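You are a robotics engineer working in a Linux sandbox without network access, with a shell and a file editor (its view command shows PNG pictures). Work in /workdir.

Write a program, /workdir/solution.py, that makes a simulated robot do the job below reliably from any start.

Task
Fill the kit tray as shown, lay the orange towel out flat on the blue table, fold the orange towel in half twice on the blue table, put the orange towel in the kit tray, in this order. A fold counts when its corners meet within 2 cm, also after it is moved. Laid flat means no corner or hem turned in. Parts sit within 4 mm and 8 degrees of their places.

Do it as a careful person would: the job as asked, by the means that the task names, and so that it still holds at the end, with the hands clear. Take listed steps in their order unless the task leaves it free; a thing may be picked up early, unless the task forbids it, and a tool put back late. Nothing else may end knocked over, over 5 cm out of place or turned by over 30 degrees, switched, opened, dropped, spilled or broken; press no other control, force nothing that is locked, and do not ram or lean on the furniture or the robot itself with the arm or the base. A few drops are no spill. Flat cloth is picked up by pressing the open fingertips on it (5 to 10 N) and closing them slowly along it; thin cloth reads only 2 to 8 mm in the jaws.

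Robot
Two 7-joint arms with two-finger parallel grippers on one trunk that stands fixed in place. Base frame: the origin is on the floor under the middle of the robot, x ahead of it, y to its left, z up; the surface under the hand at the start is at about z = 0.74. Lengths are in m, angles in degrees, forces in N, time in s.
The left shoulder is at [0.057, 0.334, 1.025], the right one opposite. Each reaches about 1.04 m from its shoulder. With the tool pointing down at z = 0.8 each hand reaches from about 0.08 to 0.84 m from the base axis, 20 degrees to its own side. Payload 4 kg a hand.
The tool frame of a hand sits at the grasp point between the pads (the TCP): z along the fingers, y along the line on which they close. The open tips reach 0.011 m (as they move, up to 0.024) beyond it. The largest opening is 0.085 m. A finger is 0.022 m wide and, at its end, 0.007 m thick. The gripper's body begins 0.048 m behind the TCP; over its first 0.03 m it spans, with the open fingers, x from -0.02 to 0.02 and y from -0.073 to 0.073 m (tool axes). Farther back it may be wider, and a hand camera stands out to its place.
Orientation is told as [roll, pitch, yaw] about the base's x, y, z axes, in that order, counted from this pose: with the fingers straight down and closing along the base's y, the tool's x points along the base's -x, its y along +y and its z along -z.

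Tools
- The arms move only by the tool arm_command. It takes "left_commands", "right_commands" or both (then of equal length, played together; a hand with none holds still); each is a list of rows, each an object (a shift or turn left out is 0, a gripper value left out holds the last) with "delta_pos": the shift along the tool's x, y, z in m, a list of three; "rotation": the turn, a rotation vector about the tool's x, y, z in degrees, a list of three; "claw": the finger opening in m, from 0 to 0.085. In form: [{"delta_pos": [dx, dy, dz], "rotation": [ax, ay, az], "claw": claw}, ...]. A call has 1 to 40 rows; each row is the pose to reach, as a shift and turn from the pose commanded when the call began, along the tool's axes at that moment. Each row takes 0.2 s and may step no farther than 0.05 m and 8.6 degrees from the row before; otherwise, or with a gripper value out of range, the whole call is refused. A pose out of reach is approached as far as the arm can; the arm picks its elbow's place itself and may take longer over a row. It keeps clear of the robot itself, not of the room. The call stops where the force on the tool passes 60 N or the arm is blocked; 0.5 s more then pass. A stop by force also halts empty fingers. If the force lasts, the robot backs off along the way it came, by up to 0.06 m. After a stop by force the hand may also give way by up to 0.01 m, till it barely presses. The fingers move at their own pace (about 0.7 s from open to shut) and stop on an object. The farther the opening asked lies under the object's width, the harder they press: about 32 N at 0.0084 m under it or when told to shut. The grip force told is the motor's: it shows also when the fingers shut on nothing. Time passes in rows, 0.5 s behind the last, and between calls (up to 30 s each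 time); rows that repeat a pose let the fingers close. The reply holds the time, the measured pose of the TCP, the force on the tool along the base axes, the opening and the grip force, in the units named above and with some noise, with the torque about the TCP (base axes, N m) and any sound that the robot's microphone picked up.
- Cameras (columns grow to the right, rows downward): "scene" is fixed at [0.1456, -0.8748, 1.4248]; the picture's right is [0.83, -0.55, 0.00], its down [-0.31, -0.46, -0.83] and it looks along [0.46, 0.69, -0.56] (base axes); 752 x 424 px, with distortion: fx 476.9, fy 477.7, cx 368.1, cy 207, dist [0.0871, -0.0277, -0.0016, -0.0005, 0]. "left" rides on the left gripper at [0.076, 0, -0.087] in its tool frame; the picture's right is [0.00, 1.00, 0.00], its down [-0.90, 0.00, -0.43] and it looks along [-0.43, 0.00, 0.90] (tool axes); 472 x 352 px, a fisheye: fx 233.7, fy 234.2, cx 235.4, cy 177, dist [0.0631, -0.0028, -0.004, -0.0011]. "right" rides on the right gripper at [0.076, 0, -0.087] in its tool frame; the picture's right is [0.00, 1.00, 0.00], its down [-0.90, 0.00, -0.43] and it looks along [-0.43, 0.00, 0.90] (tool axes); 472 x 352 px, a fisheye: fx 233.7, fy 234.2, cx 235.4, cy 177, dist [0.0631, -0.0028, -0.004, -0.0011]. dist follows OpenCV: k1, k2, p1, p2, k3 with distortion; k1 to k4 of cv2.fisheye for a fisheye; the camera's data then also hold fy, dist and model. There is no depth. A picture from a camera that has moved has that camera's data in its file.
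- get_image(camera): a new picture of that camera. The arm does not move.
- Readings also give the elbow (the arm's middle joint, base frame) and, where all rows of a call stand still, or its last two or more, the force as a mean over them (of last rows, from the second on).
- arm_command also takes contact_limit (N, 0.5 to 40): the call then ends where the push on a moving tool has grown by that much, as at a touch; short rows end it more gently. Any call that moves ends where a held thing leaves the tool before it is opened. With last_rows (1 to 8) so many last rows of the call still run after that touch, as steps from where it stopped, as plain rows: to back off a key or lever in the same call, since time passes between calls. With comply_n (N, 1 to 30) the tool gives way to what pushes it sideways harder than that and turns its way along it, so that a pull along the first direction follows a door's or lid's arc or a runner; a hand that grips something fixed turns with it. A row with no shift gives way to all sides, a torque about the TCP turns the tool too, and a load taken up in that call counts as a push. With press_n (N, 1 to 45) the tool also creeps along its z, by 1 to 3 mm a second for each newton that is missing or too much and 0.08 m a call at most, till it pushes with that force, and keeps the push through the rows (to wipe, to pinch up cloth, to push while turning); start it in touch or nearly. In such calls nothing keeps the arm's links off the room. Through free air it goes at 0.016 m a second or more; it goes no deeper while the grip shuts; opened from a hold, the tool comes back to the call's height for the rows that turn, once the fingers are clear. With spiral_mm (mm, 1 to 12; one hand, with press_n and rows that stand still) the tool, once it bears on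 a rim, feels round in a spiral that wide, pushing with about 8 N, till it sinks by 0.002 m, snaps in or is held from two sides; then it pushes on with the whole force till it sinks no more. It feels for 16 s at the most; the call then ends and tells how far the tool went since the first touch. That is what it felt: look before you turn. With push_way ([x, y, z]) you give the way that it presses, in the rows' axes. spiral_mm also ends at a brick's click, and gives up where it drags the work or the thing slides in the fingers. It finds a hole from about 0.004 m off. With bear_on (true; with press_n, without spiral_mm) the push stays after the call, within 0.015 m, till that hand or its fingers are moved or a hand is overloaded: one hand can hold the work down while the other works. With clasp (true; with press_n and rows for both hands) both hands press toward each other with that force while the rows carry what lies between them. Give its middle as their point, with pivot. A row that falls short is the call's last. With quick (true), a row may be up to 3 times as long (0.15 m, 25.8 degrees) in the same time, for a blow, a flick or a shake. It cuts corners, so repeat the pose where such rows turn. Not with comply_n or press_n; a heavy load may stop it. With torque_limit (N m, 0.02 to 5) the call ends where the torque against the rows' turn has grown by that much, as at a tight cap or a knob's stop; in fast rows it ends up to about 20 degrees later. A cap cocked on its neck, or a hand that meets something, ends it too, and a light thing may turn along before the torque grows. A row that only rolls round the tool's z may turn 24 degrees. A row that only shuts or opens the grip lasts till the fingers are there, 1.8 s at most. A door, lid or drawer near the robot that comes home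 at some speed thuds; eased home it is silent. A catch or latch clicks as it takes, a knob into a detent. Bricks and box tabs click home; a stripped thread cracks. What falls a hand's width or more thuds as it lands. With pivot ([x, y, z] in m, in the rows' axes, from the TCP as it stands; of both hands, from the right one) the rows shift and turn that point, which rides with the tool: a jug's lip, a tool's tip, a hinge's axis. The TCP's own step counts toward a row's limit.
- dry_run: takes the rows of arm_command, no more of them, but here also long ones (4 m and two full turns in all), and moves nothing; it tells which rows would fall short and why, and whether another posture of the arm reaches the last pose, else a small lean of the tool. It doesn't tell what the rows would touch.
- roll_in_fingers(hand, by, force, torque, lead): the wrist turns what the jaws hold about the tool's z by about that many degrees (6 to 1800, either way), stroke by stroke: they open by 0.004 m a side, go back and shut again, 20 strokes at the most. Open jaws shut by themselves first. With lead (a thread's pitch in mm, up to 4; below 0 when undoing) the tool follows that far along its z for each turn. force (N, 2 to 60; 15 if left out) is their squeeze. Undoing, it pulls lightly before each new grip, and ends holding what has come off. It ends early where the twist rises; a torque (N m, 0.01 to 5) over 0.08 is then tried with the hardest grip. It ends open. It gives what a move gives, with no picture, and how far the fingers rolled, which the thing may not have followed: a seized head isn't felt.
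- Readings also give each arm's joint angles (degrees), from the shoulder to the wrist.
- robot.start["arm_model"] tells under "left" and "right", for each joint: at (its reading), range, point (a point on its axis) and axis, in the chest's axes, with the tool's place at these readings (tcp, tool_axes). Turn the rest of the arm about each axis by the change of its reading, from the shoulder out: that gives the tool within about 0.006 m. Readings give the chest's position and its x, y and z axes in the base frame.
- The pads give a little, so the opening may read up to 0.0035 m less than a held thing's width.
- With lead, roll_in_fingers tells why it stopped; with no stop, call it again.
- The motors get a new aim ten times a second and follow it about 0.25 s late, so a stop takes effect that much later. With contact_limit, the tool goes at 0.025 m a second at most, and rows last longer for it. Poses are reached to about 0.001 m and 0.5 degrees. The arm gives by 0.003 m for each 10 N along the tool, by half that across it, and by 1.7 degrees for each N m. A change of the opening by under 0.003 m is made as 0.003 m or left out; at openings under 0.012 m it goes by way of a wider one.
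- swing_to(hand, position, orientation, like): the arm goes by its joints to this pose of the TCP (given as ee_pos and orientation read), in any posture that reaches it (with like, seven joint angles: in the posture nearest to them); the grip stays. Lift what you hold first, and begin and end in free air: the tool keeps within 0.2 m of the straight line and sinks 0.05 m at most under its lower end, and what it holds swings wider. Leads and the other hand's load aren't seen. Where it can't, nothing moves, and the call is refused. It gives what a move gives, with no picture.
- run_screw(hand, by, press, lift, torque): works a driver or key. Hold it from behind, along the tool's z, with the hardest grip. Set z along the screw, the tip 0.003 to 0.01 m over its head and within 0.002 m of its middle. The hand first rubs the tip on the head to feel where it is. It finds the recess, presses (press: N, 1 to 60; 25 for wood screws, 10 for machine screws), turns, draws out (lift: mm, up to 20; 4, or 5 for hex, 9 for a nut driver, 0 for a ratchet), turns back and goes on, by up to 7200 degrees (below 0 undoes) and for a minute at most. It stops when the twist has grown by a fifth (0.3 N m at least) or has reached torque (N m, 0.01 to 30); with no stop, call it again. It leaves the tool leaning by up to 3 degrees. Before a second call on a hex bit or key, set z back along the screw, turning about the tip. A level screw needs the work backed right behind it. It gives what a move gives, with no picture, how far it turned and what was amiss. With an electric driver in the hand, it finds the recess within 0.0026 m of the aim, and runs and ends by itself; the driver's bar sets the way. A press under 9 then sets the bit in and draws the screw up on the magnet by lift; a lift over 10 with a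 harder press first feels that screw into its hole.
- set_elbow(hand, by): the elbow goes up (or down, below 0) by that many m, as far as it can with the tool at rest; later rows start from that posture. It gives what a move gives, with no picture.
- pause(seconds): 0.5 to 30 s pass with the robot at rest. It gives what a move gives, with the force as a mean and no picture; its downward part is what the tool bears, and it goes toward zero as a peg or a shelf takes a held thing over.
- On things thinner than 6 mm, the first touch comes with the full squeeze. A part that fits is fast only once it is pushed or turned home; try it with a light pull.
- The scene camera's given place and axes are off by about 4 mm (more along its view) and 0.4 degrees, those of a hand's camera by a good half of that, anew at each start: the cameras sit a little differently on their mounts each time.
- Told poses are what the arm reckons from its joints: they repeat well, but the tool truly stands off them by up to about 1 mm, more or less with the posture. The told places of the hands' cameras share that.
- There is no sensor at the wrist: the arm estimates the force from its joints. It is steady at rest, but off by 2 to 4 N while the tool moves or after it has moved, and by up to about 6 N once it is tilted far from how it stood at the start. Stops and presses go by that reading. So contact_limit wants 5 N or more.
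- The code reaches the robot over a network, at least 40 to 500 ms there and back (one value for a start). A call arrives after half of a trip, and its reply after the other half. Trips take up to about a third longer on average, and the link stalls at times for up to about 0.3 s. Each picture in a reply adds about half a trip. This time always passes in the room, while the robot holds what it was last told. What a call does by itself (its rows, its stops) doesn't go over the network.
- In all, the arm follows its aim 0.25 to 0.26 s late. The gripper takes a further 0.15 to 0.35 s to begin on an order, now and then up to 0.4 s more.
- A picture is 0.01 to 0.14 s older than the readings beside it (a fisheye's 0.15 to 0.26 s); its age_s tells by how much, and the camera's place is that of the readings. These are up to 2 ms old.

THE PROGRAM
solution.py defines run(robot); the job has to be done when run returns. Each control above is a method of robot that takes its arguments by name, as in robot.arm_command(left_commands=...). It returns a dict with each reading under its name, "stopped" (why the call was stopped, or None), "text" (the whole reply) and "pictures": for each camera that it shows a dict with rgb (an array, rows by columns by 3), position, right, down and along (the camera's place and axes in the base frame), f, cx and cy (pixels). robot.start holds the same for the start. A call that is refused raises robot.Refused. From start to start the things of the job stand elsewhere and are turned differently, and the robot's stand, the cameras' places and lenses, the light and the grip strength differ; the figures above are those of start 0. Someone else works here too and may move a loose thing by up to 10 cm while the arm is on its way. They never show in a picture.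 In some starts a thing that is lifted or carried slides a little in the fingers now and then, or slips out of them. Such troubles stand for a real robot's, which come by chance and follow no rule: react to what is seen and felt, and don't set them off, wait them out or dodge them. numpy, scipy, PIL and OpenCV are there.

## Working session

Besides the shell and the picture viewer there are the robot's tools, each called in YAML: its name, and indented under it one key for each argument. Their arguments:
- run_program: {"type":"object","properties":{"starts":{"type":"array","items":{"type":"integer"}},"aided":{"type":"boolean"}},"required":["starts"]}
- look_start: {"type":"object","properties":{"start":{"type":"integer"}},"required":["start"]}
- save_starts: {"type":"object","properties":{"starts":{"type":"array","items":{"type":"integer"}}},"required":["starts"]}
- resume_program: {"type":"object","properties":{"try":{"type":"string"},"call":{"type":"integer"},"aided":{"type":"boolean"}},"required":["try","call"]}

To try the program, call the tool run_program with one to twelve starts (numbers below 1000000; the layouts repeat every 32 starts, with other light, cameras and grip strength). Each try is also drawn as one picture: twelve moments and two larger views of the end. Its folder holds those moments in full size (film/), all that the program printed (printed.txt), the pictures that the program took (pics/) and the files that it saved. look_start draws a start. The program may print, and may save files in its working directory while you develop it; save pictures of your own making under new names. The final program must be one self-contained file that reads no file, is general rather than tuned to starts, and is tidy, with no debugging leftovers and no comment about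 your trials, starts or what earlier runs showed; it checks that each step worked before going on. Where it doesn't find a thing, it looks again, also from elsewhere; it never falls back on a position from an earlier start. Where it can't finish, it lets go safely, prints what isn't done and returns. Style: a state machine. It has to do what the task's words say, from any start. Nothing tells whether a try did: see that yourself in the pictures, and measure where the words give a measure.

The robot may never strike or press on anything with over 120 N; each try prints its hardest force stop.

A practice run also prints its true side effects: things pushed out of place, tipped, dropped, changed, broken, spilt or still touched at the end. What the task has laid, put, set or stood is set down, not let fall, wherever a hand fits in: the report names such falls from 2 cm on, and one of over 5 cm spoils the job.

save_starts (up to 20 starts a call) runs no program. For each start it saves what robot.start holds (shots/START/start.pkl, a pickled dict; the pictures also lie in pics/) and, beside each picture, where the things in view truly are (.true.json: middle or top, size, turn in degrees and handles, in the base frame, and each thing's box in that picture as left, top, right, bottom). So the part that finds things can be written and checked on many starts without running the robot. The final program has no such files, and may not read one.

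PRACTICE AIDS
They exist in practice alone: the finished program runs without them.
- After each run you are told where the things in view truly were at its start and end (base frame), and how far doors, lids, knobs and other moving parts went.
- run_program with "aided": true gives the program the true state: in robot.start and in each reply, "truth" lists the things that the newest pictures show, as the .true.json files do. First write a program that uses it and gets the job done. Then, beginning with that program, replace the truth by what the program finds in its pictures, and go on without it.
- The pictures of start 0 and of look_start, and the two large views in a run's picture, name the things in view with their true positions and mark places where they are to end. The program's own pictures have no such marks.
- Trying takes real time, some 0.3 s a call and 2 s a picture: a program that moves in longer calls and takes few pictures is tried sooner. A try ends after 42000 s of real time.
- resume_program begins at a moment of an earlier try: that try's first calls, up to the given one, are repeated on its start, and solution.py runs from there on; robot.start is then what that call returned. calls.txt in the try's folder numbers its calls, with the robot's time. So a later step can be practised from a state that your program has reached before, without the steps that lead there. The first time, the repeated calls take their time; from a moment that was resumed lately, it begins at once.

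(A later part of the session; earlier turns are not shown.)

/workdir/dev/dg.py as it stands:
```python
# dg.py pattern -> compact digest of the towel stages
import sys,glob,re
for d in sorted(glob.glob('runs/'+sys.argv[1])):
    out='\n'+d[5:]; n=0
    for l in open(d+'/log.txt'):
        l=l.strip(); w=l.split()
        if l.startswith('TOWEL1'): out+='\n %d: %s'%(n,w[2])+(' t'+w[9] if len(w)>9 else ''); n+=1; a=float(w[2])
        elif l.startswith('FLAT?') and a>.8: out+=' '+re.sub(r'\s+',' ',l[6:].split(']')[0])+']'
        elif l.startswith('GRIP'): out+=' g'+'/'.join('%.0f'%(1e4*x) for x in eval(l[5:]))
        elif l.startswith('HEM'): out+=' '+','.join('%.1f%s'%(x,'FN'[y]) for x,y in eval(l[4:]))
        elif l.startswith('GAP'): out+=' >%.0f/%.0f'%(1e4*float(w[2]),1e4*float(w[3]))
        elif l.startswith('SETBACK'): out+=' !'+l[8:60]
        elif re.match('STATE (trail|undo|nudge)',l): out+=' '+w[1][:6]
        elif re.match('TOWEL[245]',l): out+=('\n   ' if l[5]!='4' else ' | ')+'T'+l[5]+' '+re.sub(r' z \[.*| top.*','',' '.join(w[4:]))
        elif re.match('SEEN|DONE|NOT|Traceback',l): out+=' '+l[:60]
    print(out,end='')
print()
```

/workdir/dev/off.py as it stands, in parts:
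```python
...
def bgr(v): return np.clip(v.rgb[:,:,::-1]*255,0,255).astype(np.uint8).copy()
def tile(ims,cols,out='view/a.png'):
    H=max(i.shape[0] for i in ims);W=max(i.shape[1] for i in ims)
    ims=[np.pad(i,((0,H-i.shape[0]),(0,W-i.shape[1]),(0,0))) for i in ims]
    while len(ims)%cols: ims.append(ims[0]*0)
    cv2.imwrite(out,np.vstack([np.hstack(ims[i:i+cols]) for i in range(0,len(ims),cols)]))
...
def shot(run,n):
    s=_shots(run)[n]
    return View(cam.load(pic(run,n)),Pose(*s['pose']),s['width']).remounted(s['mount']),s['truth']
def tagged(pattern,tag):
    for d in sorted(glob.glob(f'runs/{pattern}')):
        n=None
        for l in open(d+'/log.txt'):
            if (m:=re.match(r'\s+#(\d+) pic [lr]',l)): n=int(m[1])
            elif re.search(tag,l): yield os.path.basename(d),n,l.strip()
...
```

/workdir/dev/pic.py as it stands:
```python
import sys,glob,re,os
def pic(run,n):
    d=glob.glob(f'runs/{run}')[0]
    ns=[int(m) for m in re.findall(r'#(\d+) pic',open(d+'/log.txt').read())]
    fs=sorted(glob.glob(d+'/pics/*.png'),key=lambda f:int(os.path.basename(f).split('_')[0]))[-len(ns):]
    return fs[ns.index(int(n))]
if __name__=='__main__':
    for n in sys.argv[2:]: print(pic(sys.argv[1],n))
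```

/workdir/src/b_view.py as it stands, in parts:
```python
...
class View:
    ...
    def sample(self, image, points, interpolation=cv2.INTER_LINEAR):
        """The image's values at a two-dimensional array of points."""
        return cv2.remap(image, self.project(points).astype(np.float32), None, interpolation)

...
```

```bash
cd /workdir && python3 dev/dg.py "050_*"; cat src/z_debug.py
```

```text
050_start49
 0: 0.34 t75 5.8N g44/27 >40/23
 1: 0.97 t13 [343 332 343 344] g44/27
   T2 358 178 L (1 -19) R (-3 -2) g84 | T4 184 177 (2 -10) (-3 -9) (1 -7) MAX 10 g115
   T5 187 189 (-5 -12) (-1 -11) (1 2) MAX 15 DONE
050_start54
 0: 0.34 t76 7.3N g43/29 >43/25
 1: 0.97 t11 [343 332 343 342] g43/32
   T2 360 177 L (7 -16) R (-2 -8) g76 | T4 182 175 (5 -7) (3 -9) (6 -2) MAX 9 g104
   T5 180 186 (2 -10) (6 -9) (8 4) MAX 15 DONE
050_start55
 0: 0.35 t79 4.7N,10.7F g46/30 >46/30
 1: 0.95 t14 [339 322 340 344] 3.0N,7.7F g46/46 >46/42
 2: 0.98 t10 [341 337 341 342] g46/34
   T2 359 177 L (3 -19) R (-4 -2) g91 | T4 183 176 (5 -7) (5 -5) (10 -3) MAX 10 g122
   T5 182 186 (0 -11) (1 -9) (5 4) MAX 16 DONE
050_start56 !the wax pot has moved
 0: 0.38 t74 1.8N,7.7F g48/32 >45/32
 1: 0.96 t10 [339 328 339 342] 2.8N,8.1F g45/29 >38/29
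 2: 0.98 t9 [338 339 339 342] g38/32
   T2 356 174 L (-1 -15) R (-2 0) g122 | T4 183 177 (-3 -14) (1 -9) (2 -8) MAX 15 g122
   T5 185 185 (-8 -17) (-4 -10) (3 -3) MAX 19 DONE
050_start57
 0: 0.33 t77 4.9N,10.9F g41/41 >41/32
 1: 0.96 t11 [343 331 340 344] g41/41
   T2 361 175 L (0 -16) R (-6 -4) g92 | T4 180 178 (2 -8) (1 -6) (7 -3) MAX 8 g112
   T5 184 187 (-5 -12) (-0 -10) (4 5) MAX 19 DONE
050_start58
 0: 0.34 t74 5.5N g48/36 >48/31
 1: 0.96 t8 [337 329 332 344] g48/28
   T2 361 176 L (5 -12) R (-4 -5) g112 | T4 185 174 (2 -12) (3 -7) (6 -2) MAX 12 g109
   T5 181 198 (1 -16) (0 -12) (-6 7) MAX 24 DONE
050_start59
 0: 0.33 t75 4.4N,9.5F g53/28 >47/25
 1: 0.97 t12 [338 338 341 344] g56/28
   T2 361 179 L (8 -17) R (-2 -8) g77 | T4 183 177 (10 -9) (11 -8) (13 -1) MAX 14 g105
   T5 180 188 (6 -10) (8 -8) (1 4) MAX 15 DONE
050_start60 !the scent vial does not go into its pocket !a move ended early (stopped in row 25 (right hand): 
 0: 0.33 t75 4.5N,10.0F g44/32 >44/28
 1: 0.96 t12 [336 336 339 340] g48/32
   T2 355 177 L (20 -20) R (-3 -5) g96 | T4 183 180 (20 -10) (17 -5) (20 -0) MAX 23 g100
   T5 184 189 (18 -12) (9 -5) (0 7) MAX 25 DONE
050_start61 !it found no way there; nothing moved !a move ended early (stopped in row 10 (left hand): t !the wax pot does not go into its pocket
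 0: 0.34 t73 4.2N,8.6F g43/32 >43/28
 1: 0.98 t12 [341 338 339 344] g43/32
   T2 361 177 L (4 -15) R (-2 -5) g127 | T4 179 174 (5 -12) (6 -13) (9 -9) MAX 14 g127
   T5 185 185 (-0 -17) (5 -15) (5 -3) MAX 17 DONE
050_start62
 0: 0.33 t78 5.5N,9.8F g43/31 >39/27
 1: 0.97 t10 [340 335 337 340] g39/31
   T2 358 177 L (4 -15) R (-4 -5) g70 | T4 179 176 (7 -10) (8 -7) (12 -1) MAX 12 g109
   T5 179 184 (5 -13) (8 -9) (12 6) MAX 20 DONE
050_start63
 0: 0.34 t75 3.9N,9.6F g52/29 >52/23
 1: 0.96 t11 [341 328 339 342] 3.2N,8.4F g41/29 >41/29
 2: 0.98 t8 [341 338 341 342] g52/41
   T2 360 176 L (-0 -19) R (-4 -4) g72 | T4 181 177 (2 -9) (-0 -11) (3 -6) MAX 11 g104
   T5 187 187 (-7 -13) (-6 -13) (-2 2) MAX 16 DONE
050_start65
 0: 0.36 t78 3.4N,8.0F g40/24 >28/24
 1: 0.97 t9 [344 329 339 344] g44/28
   T2 363 177 L (3 -18) R (-4 -3) g84 | T4 184 177 (0 -9) (1 -8) (5 -5) MAX 9 g108
   T5 186 185 (-10 -14) (1 -12) (6 -3) MAX 19 DONE

# ---- development only
import builtins, pickle, time as _time
_LOG = open('log.txt', 'w')
def log(*a): builtins.print(*a, file=_LOG, flush=True)
np.set_printoptions(precision=4, suppress=True, linewidth=200)
class Spy:
    def __init__(s, robot):
        s.r = robot; s.start = robot.start; s.Refused = robot.Refused; s.n = 0; s.truth = {}; s.truths = {}; s.note(robot.start)
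    def note(s, r):
        for t in r.get('truth') or []:
            s.truth[t['name'] + ('_top' if 'top' in t else '')] = t
        if r.get('pictures'):
            pass
    def __getattr__(s, name):
        def call(**kw):
            try: r = getattr(s.r, name)(**kw)
            except s.r.Refused as e:
                log('   REFUSED', name, e); raise
            s.n += 1; s.note(r)
            if name == 'get_image': log('   #%d pic %s' % (s.n, kw['camera']))
            elif 'time' in r:
                hs = [h for h in HANDS if h + '_commands' in kw or kw.get('hand') == h]
                ex = [l for l in r['text'].split('\n') if not l.startswith(('left_', 'right_', 'chest', 'time', 'truth', 'left joints', 'right joints'))]
                o = {k: v for k, v in kw.items() if not k.endswith('_commands') and k not in ('hand', 'position', 'orientation', 'like', 'push_way')}
                for h in hs:
                    log('   #%d %.1f' % (s.n, r['time']), h[0], r[h + '_ee_pos'], r[h + '_orientation'], 'F', r[h + '_contact_force'], 'w', r[h + '_width'], r[h + '_grasp_force'], 'q', [round(q) for q in r[h + '_joint angles']], o or '', ex or '')
            return r
        return call
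Pose.__repr__ = lambda s: '<%.3f %.3f %.3f h%.0f t%.0f r%.0f>' % (*s.p, s.head, s.tilt, s.roll)
def check_tray(job, share):
    t = job.robot.robot.truth.get('kit tray_top')
    if t: log('TRAY share %.2f' % share, ((job.tray.origin - t['top'] - .157 * unit(t['yaw'] + 90))[:2] * 1e3).round(1), '%.1f' % (job.tray.ahead - t['yaw'] - 90))
def check_part(job, part, tag):
    t = job.robot.robot.truth.get(part.kind.name)
    if t: log('PART', part.kind.name[:5], tag, ((part.middle - t['centre']) * 1e3).round(1), 'lean %.0f/%.0f' % (part.lean, t['tilt']), '' if part.kind.is_round else 'yaw %.0f' % wrap(azimuth(part.axes[:, 0]) - t['yaw'], 180))
    else: log('PART', part.kind.name[:5], tag, part.middle, 'lean %.0f' % part.lean)
def check_held(job):
    if job.robot.robot.truth:
        job.robot.view(job.held.hand); check_part(job, job.held.carried_to(job.robot.pose(job.held.hand)), 'held')
_SHOTS = {}
_view = Robot.view
def _spy_view(s, hand, *a, **k):
    v = _view(s, hand, *a, **k); p = v.pose
    _SHOTS[s.robot.n] = dict(hand=hand, pose=(p.p, p.head, p.tilt, p.roll), width=v.width, mount=s.mount_error.get(hand, np.zeros(6)), truth=dict(s.robot.truth))
    pickle.dump(_SHOTS, open('views.pkl', 'wb'))
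    return v
Robot.view = _spy_view
def check_towel(job, layers):
    t = job.robot.robot.truth.get('orange towel'); tw = job.towel
    log('TABLE', *job.table.origin[:2], job.table.ahead, job.lane)
    head = 'TOWEL%d area %.2f size %.0f %.0f' % (layers, tw.area / .35**2, *np.multiply(tw.size, 1e3))
    if not t: return log(head)
    c = np.array(t['own_corners']); side = np.linalg.norm(c - np.roll(c, -1, 0), axis=1)
    if layers == 1:
        job.order = [np.linalg.norm(c - p, axis=1).argmin() for p in tw.box]
        return log(head, 'open %.2f top %.0f' % (t['lies_open'], 1e3 * (t['top_z'] - .74)), 'sides', np.int32(side * 1e3))
    c = c[job.order][::-1]; f = azimuth(tw.box[0] - tw.box[1]) - 90 - 90 * (layers == 5)
    off = lambda i, j: '(%.0f %.0f)' % tuple(1e3 * np.array(Frame(c[j], f).coordinates(c[i])))
    if layers == 2: log(head, 'L', off(3, 0), 'R', off(2, 1), 'top %.0f' % (1e3 * (t['top_z'] - .74)))
    else: log(head, off(3, 0), off(2, 0), off(1, 0), 'MAX %.0f' % (1e3 * max(flat_distance(a, b) for a in c for b in c)), 'z', np.int32(1e3 * (c[[0, 3, 2, 1], 2] - .74)))
def check_glance(job, hand, layers, seen, expected):
    t = job.robot.robot.truth.get('orange towel'); f = lambda v: '(%.0f %.0f)' % tuple(v[:2] * 1e3)
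    extra = ''
    if t and layers == 1: extra = 'true' + f(np.array(t['own_corners'])[job.order][3 - HANDS.index(hand)] - seen)
    log('GLANCE', hand[0], f(seen - expected), extra)
Job.snap = lambda *a: None
```

```bash
cd /workdir && for d in runs/050_*; do echo $d $(grep -h -E "GLANCE|TOWEL2" $d/log.txt | sed 's/GLANCE//; s/TOWEL2 area//' | tr '\n' '|'); done
```

```text
runs/050_start49 l (16 -4) true(-4 -1)| r (15 -2) true(-0 2)| 0.50 size 358 178 L (1 -19) R (-3 -2) top 24| l (1 6) |
runs/050_start54 l (7 -2) true(-1 -3)| r (13 -0) true(-1 2)| 0.50 size 360 177 L (7 -16) R (-2 -8) top 21| l (0 7) |
runs/050_start55 l (11 -7) true(-0 -2)| r (13 -7) true(-1 3)| 0.50 size 359 177 L (3 -19) R (-4 -2) top 23| l (0 8) |
runs/050_start56 l (8 -4) true(2 -2)| r (11 -5) true(1 2)| 0.49 size 356 174 L (-1 -15) R (-2 0) top 22| l (1 1) |
runs/050_start57 l (13 -9) true(1 -1)| r (17 -7) true(-1 2)| 0.50 size 361 175 L (0 -16) R (-6 -4) top 23| l (2 8) |
runs/050_start58 l (5 -9) true(3 0)| r (5 -7) true(-1 3)| 0.50 size 361 176 L (5 -12) R (-4 -5) top 20| l (2 8) |
runs/050_start59 l (8 -9) true(-2 -3)| r (14 -6) true(-1 3)| 0.50 size 361 179 L (8 -17) R (-2 -8) top 22| l (2 10) |
runs/050_start60 l (7 -5) true(-1 6)| r (11 0) true(-1 2)| 0.49 size 355 177 L (20 -20) R (-3 -5) top 22| l (1 4) |
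runs/050_start61 l (7 -5) true(3 -1)| r (13 -3) true(0 3)| 0.50 size 361 177 L (4 -15) R (-2 -5) top 23| l (0 11) |
runs/050_start62 l (-1 -3) true(-1 1)| r (6 -3) true(1 3)| 0.50 size 358 177 L (4 -15) R (-4 -5) top 22| l (-0 6) |
runs/050_start63 l (12 -12) true(2 2)| r (17 -9) true(-1 1)| 0.50 size 360 176 L (-0 -19) R (-4 -4) top 23| l (3 7) |
runs/050_start65 l (12 -11) true(-1 1)| r (13 -9) true(-1 2)| 0.50 size 363 177 L (3 -18) R (-4 -3) top 19| l (1 10) |
```

```bash
cd /workdir && cat src/e_towel.py; sed -n 95,245p src/a_motion.py
```

```text
# ---------------------------------------------------------------- seeing the towel

TOWEL_SIDE, LAYER = 0.35, 0.006


@dataclass(frozen=True)
class Corner:
    """A point of the towel's outline where two fairly straight edges meet."""
    index: int
    point: np.ndarray
    inward: float
    angle: float
    bluntness: float  # how far the cloth ends short of where the edges would meet
    waviness: float

    @property
    def doubt(self):
        """Small for a true corner that lies flat."""
        return abs(self.angle - 90) / 20 + self.bluntness / 0.008 + self.waviness / 0.002


class Towel:
    """The towel's outline on the table, counterclockwise in even steps."""
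    STEP = 0.002

    def __init__(self, table, views, z=TABLE_Z + LAYER / 2):
        self.ahead, cell = table.ahead, 0.001
        grid = table.point(*np.mgrid[0.003:0.445:cell, table.right_end + 0.03:table.left_end:cell], z)
        redness = []
        for view in views:
            red, _, blue = cv2.split(view.rgb)
            ratio = view.sample((red - blue) / (red + blue + 0.1), grid)
            redness.append(np.where(view.labels_at(grid) == UNSEEN, np.nan, ratio))
        mask = largest_blob(ndimage.binary_opening(np.fmin.reduce(redness) > 0.1, iterations=2))
        self.area = ndimage.binary_fill_holes(mask).sum() * cell ** 2
        if self.area < 0.008:
            raise Setback("the towel is not in sight")
        contours, _ = cv2.findContours(np.uint8(mask), cv2.RETR_EXTERNAL, cv2.CHAIN_APPROX_NONE)
        columns, rows = contours[0][:, 0].T
        line = ndimage.gaussian_filter1d(grid[rows, columns], 1.5, axis=0, mode="wrap")
        run = np.r_[0, np.cumsum(np.linalg.norm(np.diff(line, axis=0), axis=1))]
        self.outline = np.stack([np.interp(np.arange(0, run[-1], self.STEP), run, v) for v in line.T], 1)

    def stretch(self, index, start, end):
        """The outline between two distances from one of its points."""
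        steps = np.linspace(start, end, round(abs(end - start) / self.STEP) + 1) / self.STEP
        return self.outline[(index + np.round(steps).astype(int)) % len(self.outline)]

    def index_near(self, point):
        return np.linalg.norm((self.outline - point)[:, :2], axis=1).argmin()

    def edge_near(self, point):
        return at_height(self.stretch(self.index_near(point), -0.012, 0.012).mean(0), TABLE_Z)

    def corner_near(self, point):
        return min((corner.point for corner in self.corners), key=lambda p: flat_distance(p, point), default=point)

    @cached_property
    def corners(self):
        before, after = (np.roll(self.outline, by, axis=0) - self.outline for by in (14, -14))
        bend = np.degrees(np.arctan2(np.cross(after, before)[:, 2], (after * before).sum(1))) % 360
        sharpest = (bend == ndimage.minimum_filter1d(bend, 25, mode="wrap")) & (bend < 150)
        return [self._corner(index) for index in np.flatnonzero(sharpest)]

    def _corner(self, index):
        legs = [self.stretch(index, 0.012 * way, 0.056 * way) for way in (1, -1)]
        ways = [azimuth(leg[-8:].mean(0) - leg[:8].mean(0)) for leg in legs]
        normals = np.array([unit(ways[0] - 90), unit(ways[1] + 90)])
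        angle = (ways[1] - ways[0]) % 360
        inward = ways[0] + angle / 2
        offsets = [leg @ normal for leg, normal in zip(legs, normals)]
        meeting = np.linalg.lstsq(normals, np.mean(offsets, axis=1), rcond=None)[0]
        tip = self.outline[index]
        bluntness = flat_distance(meeting, tip)
        point = meeting if bluntness < 0.008 else tip - 0.004 * unit(inward)
        return Corner(index, at_height(point, TABLE_Z), wrap(inward), angle, bluntness, np.std(offsets, axis=1).max())

    @cached_property
    def box(self):
        """The corners of the smallest rectangle round the towel: near left, near right, far right, far left."""
        points = np.array([at_height(p, TABLE_Z) for p in cv2.boxPoints(cv2.minAreaRect(np.float32(self.outline[:, :2])))])
        return points[np.argsort([(azimuth(p - points.mean(0)) - self.ahead - 90) % 360 for p in points])]

    @property
    def size(self):
        """Along the table and across it."""
        return flat_distance(*self.box[:2]), flat_distance(*self.box[1:3])

    @cached_property
    def outermost(self):
        """The corners nearest to those of the box."""
        return [self._corner(self.index_near(point)) for point in self.box]

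    @property
    def is_flat(self):
        tips = self.outline[[corner.index for corner in self.outermost]]
        sides, diagonals = (np.linalg.norm(tips - np.roll(tips, by, axis=0), axis=1) for by in (1, 2))
        log("FLAT?", np.int32(sides * 1e3), np.int32(diagonals[:2] * 1e3), np.round([c.doubt for c in self.outermost], 1))
        return (self.area > 0.95 * TOWEL_SIDE ** 2 and sides.min() > 0.94 * TOWEL_SIDE
                and diagonals.min() > 1.33 * TOWEL_SIDE and max(corner.doubt for corner in self.outermost) < 1.9)

    def is_rectangle(self, least, most):
        return np.all(np.clip(self.size, least, most) == self.size) and self.area > 0.85 * np.prod(self.size)

    @property
    def is_folded_once(self):
        return self.is_rectangle((0.335, 0.165), (0.375, 0.186))

    @property
    def is_folded_twice(self):
        return self.is_rectangle(0.165, 0.202)

    def hem_doubt(self, first, second):
        """Small where the outline from one corner on to the other looks like one whole hem."""
        length = (second.index - first.index) % len(self.outline) * self.STEP
        return (first.doubt + second.doubt + min(abs(length - TOWEL_SIDE + 0.005) / 0.02, 4)
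                + max(0.0, flat_distance(first.point, second.point) - TOWEL_SIDE - 0.01) / 0.02)


# ---------------------------------------------------------------- planning the towel's moves

@dataclass(frozen=True)
class Pinch:
    """Fingers astride the towel's edge: one on the table beside it, the other on the cloth."""
    hand: str
    edge: np.ndarray
    inward: float
    head: float
    opening: float = 0.048
    gap: float = 0.008  # between the outer finger and the edge
    slope: float = 3.0  # of the line from the outer fingertip up to the inner one

    @classmethod
    def of_corner(cls, hand, corner):
        return cls(hand, corner.point, corner.inward, wrap(corner.inward + 90 * SIDE[hand]))

    @classmethod
    def of_middle(cls, hand, towel):
        middle = towel.outline.mean(0)
        head = azimuth(middle - SHOULDER[hand])
        return cls(hand, middle, head + 90, head, opening=0.04, gap=0.02, slope=0.0)

    @property
    def middle(self):
        return at_height(self.edge, TABLE_Z) + (self.opening / 2 - self.gap) * unit(self.inward)

    @cached_property
    def pose(self):
        """With the lowest edge of the fingertips on the table; None if it is out of reach."""
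        roll = self.slope * np.sign(wrap(self.inward - self.head))
        for tilt in (0, 6, 12, -12, 18, 24, -24, 30, 36, 42):
            lowest = 0.011 * (np.sin(np.radians(abs(tilt))) * UP + np.clip(tilt / 30, -0.6, 0.6) * unit(self.head))
            lowest += np.sin(np.radians(self.slope)) * (self.opening / 2 + 0.007) * UP
            pose = Pose.of_tips(self.middle + lowest, self.head, tilt, roll, self.opening)
            if in_reach(self.hand, pose) and in_reach(self.hand, pose.shifted(0.1 * UP)):
                return pose
        return None

    def on_top(self):
        """Both fingers on the cloth, which takes up the top layer alone."""
        return replace(self, opening=0.04, gap=-0.018, slope=0.0)

    def is_possible(self, terrain):
        if not self.pose:
            return False
        points = self.pose.p + hand_points(self.opening) @ self.pose.axes.T
        return terrain.overlap(points, 0.004) < 0.006


def plan_hem(towel, terrain, sides):
    """Pinches for the two corners most likely to end one hem, and whether that is the near hem; or None.
    sides tells which hems will do: True the near one, False the far one."""
    options = []
    for first, second in itertools.permutations(towel.corners, 2):
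        inward = wrap(azimuth(second.point - first.point) + 90 - towel.ahead)
        is_near = abs(inward) < 90
        doubt = towel.hem_doubt(first, second)
        pinches = [Pinch.of_corner(*choice) for choice in zip(HANDS, (first, second) if is_near else (second, first))]
        if (is_near in sides and doubt < 9 and abs(wrap(inward, 180)) < 50
                and flat_distance(first.point, second.point) > 0.22
                and all(pinch.is_possible(terrain) for pinch in pinches)):
            options.append((doubt + 2 * (not is_near), pinches, is_near))
    log("HEM", sorted((round(float(o[0]), 1), bool(o[2])) for o in options)[:2])
    return min(options, key=lambda option: option[0])[1:] if options else None


def plan_single_pinch(towel, terrain):
    """A pinch of the clearest corner that a hand gets at, or else of the middle."""
    options = []
    for corner in sorted(towel.corners, key=lambda corner: corner.doubt):
        for hand in sorted(HANDS, key=lambda hand: flat_distance(corner.point, SHOULDER[hand])):
            bearing = azimuth(corner.point - SHOULDER[hand])
            options.append(Pinch(hand, corner.point, corner.inward, bearing + wrap(corner.inward + 90 - bearing, 180)))
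    for pinch in options + [Pinch.of_middle(hand, towel) for hand in HANDS]:
        if pinch.is_possible(terrain):
            return pinch
    raise Setback("no hand gets at the towel")

        turn = Rotation.from_euler("ZXY", [self.head + 180, -self.roll, self.tilt], degrees=True)
        return turn.as_matrix() * [-1, 1, -1]

    @classmethod
    def of_tips(cls, point, head, tilt=0.0, roll=0.0, width=0.0):
        """The pose that has the middle of the fingertips at the point."""
        pose = cls(np.asarray(point, float), head, tilt, roll)
        return pose.shifted(-pose.axes[:, 2] * tip_length(width))

    @classmethod
    def of_camera(cls, point, head, tilt):
        """The pose that has the hand camera at the point; tilt 25 looks straight down."""
        pose = cls(np.asarray(point, float), head, tilt)
        return pose.shifted(-pose.axes @ [0.076, 0.0, -0.087])

    @classmethod
    def of_turn(cls, point, turn):
        """From the rotation that the robot's orientation readings describe."""
        yaw, roll, tilt = turn.as_euler("ZXY", degrees=True)
        return cls(np.asarray(point, float), wrap(yaw - 180), tilt, -roll)

    def leaning(self, toward, angle):
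        """Swung about the shut fingertips, so that they point that much more toward an azimuth."""
        swing = Rotation.from_rotvec(angle * unit(toward - 90), degrees=True)
        return Pose.of_turn(self.tips() + swing.apply(self.p - self.tips()),
                            swing * Rotation.from_matrix(self.axes * [-1, 1, -1]))

    def tips(self, width=0.0):
        return self.p + self.axes[:, 2] * tip_length(width)

    def shifted(self, by):
        return replace(self, p=self.p + by)

    def raised_to(self, z):
        return replace(self, p=at_height(self.p, max(z, self.p[2])))


def wrist_turn(hand, pose):
    """How far the hand is turned from the middle of its last joint's range."""
    return wrap(pose.head - azimuth(pose.p - SHOULDER[hand]))


def in_reach(hand, pose):
    """Whether the arm gets there with its elbow up and ahead of the shoulder."""
    wrist = pose.p - WRIST_BEHIND_TCP * pose.axes[:, 2] - SHOULDER[hand]
    return (0.28 < np.linalg.norm(wrist) < WRIST_REACH and abs(wrist_turn(hand, pose)) < 140
            and np.linalg.norm(wrist - UP * UPPER_ARM) > FOREARM + 0.03)


def within_reach(hand, pose):
    """The pose, leaning about the fingertips no more than the arm's reach asks.
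    A plain tilt is preferred, as it keeps both fingertips level."""
    away = azimuth(pose.p - SHOULDER[hand])
    choices = (pose.leaning(*swing) for lean in sorted(range(-60, 104, 4), key=abs)
               for swing in ((pose.head, np.clip(lean, -32, 32)), (away, lean / 1.5)))
    return next((choice for choice in choices if in_reach(hand, choice)), pose)


def reaching(hand, tips, head):
    """The most upright pose that has the shut fingertips at a point."""
    return within_reach(hand, Pose.of_tips(tips, wrap(head)))


# ---------------------------------------------------------------- arms

class Arms:
    """Moves both arms through poses given in the base frame."""

    def __init__(self, robot):
        self.robot = robot
        self.reading = robot.pause(seconds=0.5)

    def pose(self, hand):
        turn = Rotation.from_euler("xyz", self.reading[hand + "_orientation"], degrees=True)
        return Pose.of_turn(self.reading[hand + "_ee_pos"], turn)

    def width(self, hand):
        return self.reading[hand + "_width"]

    def follow(self, paths, step=0.045, claw=None, **options):
        """Takes each hand through its list of poses, in step with the other hand.
        Returns why the move was stopped, or None."""
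        rows = self._interpolate(paths, step)
        count = len(next(iter(rows.values())))
        for first in range(0, count, 40):
            commands = {hand + "_commands": self._relative(hand, poses[first:first + 40], claw)
                        for hand, poses in rows.items()}
            self.reading = self.robot.arm_command(**commands, **options)
            if self.reading["stopped"]:
                return self.reading["stopped"]
            if any(np.linalg.norm(self.pose(hand).p - poses[:first + 40][-1].p) > 0.02
                   for hand, poses in rows.items()):
                return "out of reach"
        return None

    def move(self, paths, **options):
        """As follow, for moves that have to arrive."""
        stopped = self.follow(paths, **options)
        if stopped:
            raise Setback(f"a move ended early ({stopped})")

    def stay(self, hands, claws, **options):
        """Rows without a shift, one for each finger opening (None keeps it)."""
        rows = [{} if claw is None else {"claw": float(claw)} for claw in claws]
        rows = [dict(row, delta_pos=[0.0, 0.0, 0.0]) for row in rows]
        self.reading = self.robot.arm_command(**{hand + "_commands": rows for hand in hands}, **options)

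    def work_one_finger(self, still, start, end, **options):
        """Changes the opening slowly, and shifts each hand so that the finger toward its azimuth stays put."""
        claws = np.linspace(start, end, int(abs(end - start) / 0.004) + 1)
        commands = {hand + "_commands": [
            {"claw": float(claw), "delta_pos": (unit(way) @ self.pose(hand).axes * (start - before) / 2).tolist()}
            for before, claw in zip([*claws, end], [*claws[1:], end, end])] for hand, way in still.items()}
        self.reading = self.robot.arm_command(**commands, **options)

    def is_bent_back(self, hand):
        return self.reading[hand + "_joint angles"][1] < -10

    def is_twisted(self, hand):
        joints = self.reading[hand + "_joint angles"]
        return self.is_bent_back(hand) or abs(joints[2]) > 40 or joints[3] < 0 or abs(joints[4]) > 100

    def unwind(self, hand, pose):
        """Goes to the pose by the joints, into the plain elbow-up posture."""
        like = [-azimuth(pose.p - SHOULDER[hand]), 15, 0, 95, 0, 50, 0]
        self.reading = self.robot.swing_to(hand=hand, position=pose.p.tolist(), like=like,
                                           orientation=[0.0, pose.tilt, wrap(pose.head + 180)])

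    def _interpolate(self, paths, step):
        def numbers(hand, pose):
            head = azimuth(pose.p - SHOULDER[hand]) + wrist_turn(hand, pose)
            return [*pose.p, head, pose.tilt, pose.roll]

        knots = np.array([[numbers(hand, pose) for pose in [self.pose(hand), *path]]
                          for hand, path in paths.items()])
        rows = []
        for a, b in zip(knots.swapaxes(0, 1), knots.swapaxes(0, 1)[1:]):
            shift = np.linalg.norm((b - a)[:, :3], axis=1).max()
            turn = np.linalg.norm((b - a)[:, 3:], axis=1).max()
            n = int(max(shift / step, turn / 7.0)) + 1
            rows += [a + (b - a) * (i + 1) / n for i in range(n)]
        return {hand: [Pose(row[k, :3], *row[k, 3:]) for row in rows] for k, hand in enumerate(paths)}

    def _relative(self, hand, poses, claw):
        start = self.pose(hand)
        back = start.axes.T
        grip = {} if claw is None else {"claw": float(claw)}
        return [{"delta_pos": (back @ (pose.p - start.p)).tolist(),
                 "rotation": Rotation.from_matrix(back @ pose.axes).as_rotvec(degrees=True).tolist(),
                 **grip} for pose in poses]
```

```bash
cd /workdir && cat dev/close.py dev/tv.py dev/off.py; grep -n -E "STATE|SETBACK|pic|TOWEL|GLANCE" runs/050_start60/log.txt | sed -n '/fold_once/,$p' | head -40
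```

```text
# close.py pattern tag [slice] -> CLOSE pictures after the tagged lines with true corners
exec(open('dev/off.py').read())
ims=[]; Z=float(os.environ.get('Z',2)); R=int(os.environ.get('R',70))
L=list(tagged(sys.argv[1],'^'+sys.argv[2]+'|^CLOSE'))
P=[(b[0],b[1],a[2]) for a,b in zip(L,L[1:]) if a[2].startswith(sys.argv[2]) and b[2].startswith('CLOSE') and a[0]==b[0]]
for run,n,line in eval('P[%s]'%(sys.argv[3] if len(sys.argv)>3 else ':')):
    v,T=shot(run,n); c=np.array(T['orange towel']['own_corners']); px=v.project(c); m=np.int32(px.mean(0))
    im=cv2.resize(np.pad(bgr(v),((R,R),(R,R),(0,0)))[m[1]:m[1]+2*R,m[0]:m[0]+2*R],None,fx=Z,fy=Z,interpolation=cv2.INTER_CUBIC)
    for p,col in zip(px[np.argsort(-c[:,2])],[(255,255,255),(0,255,0),(255,0,0),(0,0,0)]): cv2.circle(im,tuple(np.int32((p-m+R+.5)*Z)),2,col,-1)
    cv2.putText(im,run[9:]+' '+re.search(r'MAX \d+',line)[0],(2,12),0,.45,(0,0,0)); ims.append(im)
tile(ims,int(os.environ.get('COLS',5)))
# tv.py pattern[:i,j..] ... -> top views of the towel at each TOWEL line
exec(open('dev/off.py').read())
ims=[]; cell=float(os.environ.get('CELL',.002))
for arg in sys.argv[1:]:
    pat,_,idx=arg.partition(':')
    for d in sorted(glob.glob('runs/'+pat)):
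        L=list(tagged(os.path.basename(d),'^TOWEL'))
        for i in (map(int,idx.split(',')) if idx else range(len(L))):
            if i>=len(L): continue
            run,n,l=L[i]; ns=sorted(_shots(run)); v,T=shot(run,n); v0,_=shot(run,ns[ns.index(n)-1])
            m=re.search(r'TABLE (\S+) (\S+) (\S+) (\S+)',open(d+'/log.txt').read())
            if m: tb=Frame(np.array([float(m[1]),float(m[2]),0]),float(m[3])); lane=float(m[4])
            else: c=np.array(T['blue table_top']['top']); tb=Frame(np.array([c[0]-.364,0,0]),0); lane=max(0,c[1]+.105)
            x,y=np.mgrid[.46:-.04:-cell,lane+.3:lane-.3:-cell]; g=tb.point(x,y,.743)
            im=np.where((v.labels_at(g)==UNSEEN)[...,None],v0.sample(bgr(v0),g),v.sample(bgr(v),g))
            for j,c in enumerate(T['orange towel']['own_corners'] if T else []):
                a,b=tb.coordinates(c); cv2.circle(im,(int((lane+.3-b)/cell),int((.46-a)/cell)),3,(0,255,0),-1)
            cv2.putText(im,'%s:%d'%(run,i),(2,12),0,.45,(0,0,0)); ims.append(im)
tile(ims,min(len(ims),int(os.environ.get('COLS',5))))
import sys,glob,json,re,pickle,os
sys.path.insert(0,'dev')
for _f in sorted(glob.glob('src/[a-y]_*.py')): exec(compile(open(_f).read(),_f,'exec'))
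import cam; from data import frames
np.set_printoptions(precision=4,suppress=True,linewidth=200)
def state(f,k):
    h=f[:-4].split('_')[-1]; last=None
    for l in open(os.path.dirname(f)+'/../log.txt'):
        m=re.match(r'\s+#(\d+) [\d.]+ (\w) (\[.*?\]) (\[.*?\]) F .*? w ([-\d.]+)',l)
        if m and int(m[1])<k and m[2]==h[0]: last=m
    y,r,t=Rotation.from_euler('xyz',eval(last[4]),degrees=True).as_euler('ZXY',degrees=True)
    return Pose(np.array(eval(last[3])),wrap(y-180),t,-r),float(last[5])
def view(f,k): return View(cam.load(f),*state(f,k))
PAL=np.uint8([[0,0,0],[255,0,255],[230,190,150],[70,70,70],[255,255,255],[200,0,130],[255,0,0],[0,170,0],[0,255,255],[0,0,255],[0,140,255]])
def bgr(v): return np.clip(v.rgb[:,:,::-1]*255,0,255).astype(np.uint8).copy()
def tile(ims,cols,out='view/a.png'):
    H=max(i.shape[0] for i in ims);W=max(i.shape[1] for i in ims)
    ims=[np.pad(i,((0,H-i.shape[0]),(0,W-i.shape[1]),(0,0))) for i in ims]
    while len(ims)%cols: ims.append(ims[0]*0)
    cv2.imwrite(out,np.vstack([np.hstack(ims[i:i+cols]) for i in range(0,len(ims),cols)]))
from pic import pic
PAL=np.uint8([[0,0,0],[255,0,255],[230,190,150],[50,50,50],[130,130,130],[255,255,255],[255,160,160],[200,0,130],[255,0,0],[0,170,0],[0,255,255],[0,0,255],[0,140,255]])
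@lru_cache
def _shots(run): return pickle.load(open(glob.glob(f'runs/{run}')[0]+'/views.pkl','rb'))
def shot(run,n):
    s=_shots(run)[n]
    return View(cam.load(pic(run,n)),Pose(*s['pose']),s['width']).remounted(s['mount']),s['truth']
def tagged(pattern,tag):
    for d in sorted(glob.glob(f'runs/{pattern}')):
        n=None
        for l in open(d+'/log.txt'):
            if (m:=re.match(r'\s+#(\d+) pic [lr]',l)): n=int(m[1])
            elif re.search(tag,l): yield os.path.basename(d),n,l.strip()
def true_part(k,T):
    t=T[k.name]; return Part(k,np.array(t['centre']),np.eye(3)).moved(0,0,0,t['yaw'])
def draw_part(im,v,part,z=1,col=(0,255,0)):
    for s in (part.kind.body,part.kind.cap):
        cv2.polylines(im,[cv2.convexHull(np.int32(((v.project(part.place(s))+.5)*z-.5)*16))],True,col,1,cv2.LINE_AA,4)
471:STATE fold_once
484:   #298 pic left
485:GLANCE l (7 -5) true(-1 6)
487:   #300 pic right
488:GLANCE r (11 0) true(-1 2)
495:STATE check_first_fold
499:   #307 pic right
502:   #310 pic right
504:TOWEL2 area 0.49 size 355 177 L (20 -20) R (-3 -5) top 22
505:STATE fold_again
515:   #319 pic left
516:GLANCE l (1 4) 
520:STATE check_second_fold
525:   #327 pic right
528:   #330 pic right
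530:TOWEL4 area 0.25 size 183 180 (20 -10) (17 -5) (20 -0) MAX 23 z [24 10  7  3]
533:   #333 pic right
535:STATE stow_towel
538:   #336 pic right
546:   #342 pic right
551:STATE check_stowed
554:   #348 pic right
557:   #351 pic right
559:TOWEL5 area 0.27 size 184 189 (18 -12) (9 -5) (0 7) MAX 25 z [31  9  7  7]
563:   #354 pic right
565:STATE finish
```

```bash
cd /workdir && cat > /tmp/v1.py <<'E'
exec(open('dev/off.py').read())
ims=[]
for run in ['050_start60','050_start59','050_start54','050_start62','050_start49']:
  ns=[n for r,n,l in tagged(run,r'^GLANCE l.*true')]+[n for r,n,l in tagged(run,r'^TOWEL2')]+[n for r,n,l in tagged(run,r'^CLOSE')]
  n1=[n for r,n,l in tagged(run,r'^TOWEL1')][-1]
  v,T=shot(run,ns[0]); c=np.array(T['orange towel']['own_corners']); low=np.argsort(c[:,2])[:2]; k=low[np.argmax(c[low,1])]
  for n in [n1-3]+ns:
    v,T=shot(run,n); c=np.array(T['orange towel']['own_corners']); 
    cell=.0005; x,y=np.mgrid[.05:-.06:-cell,.055:-.055:-cell]; g=c[k]+np.stack([x,y,0*x],-1)
    im=v.sample(bgr(v),g).copy()
    for j,p in enumerate(c): cv2.circle(im,(int((.055-p[1]+c[k][1])/cell),int((.05-p[0]+c[k][0])/cell)),2,(0,255,0) if j==k else (255,0,0),-1)
    cv2.putText(im,'%s:%d z%.0f'%(run[9:],n,1e3*(c[k][2]-.74)),(2,12),0,.45,(0,0,0)); ims.append(im)
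tile(ims,5)
E
rm -f view/a.png; python3 /tmp/v1.py; grep -h "FLAT" runs/050_start60/log.txt runs/050_start59/log.txt
```

```text
FLAT? [216 172 163 177] [284 225] [3.3 3.5 2.8 3. ]
FLAT? [336 336 339 340] [475 480] [1.1 0.9 0.6 0.6]
FLAT? [217 178 178 136] [275 225] [2.3 4.3 6.7 3.4]
FLAT? [338 338 341 344] [479 484] [0.9 0.8 0.7 0.7]
```

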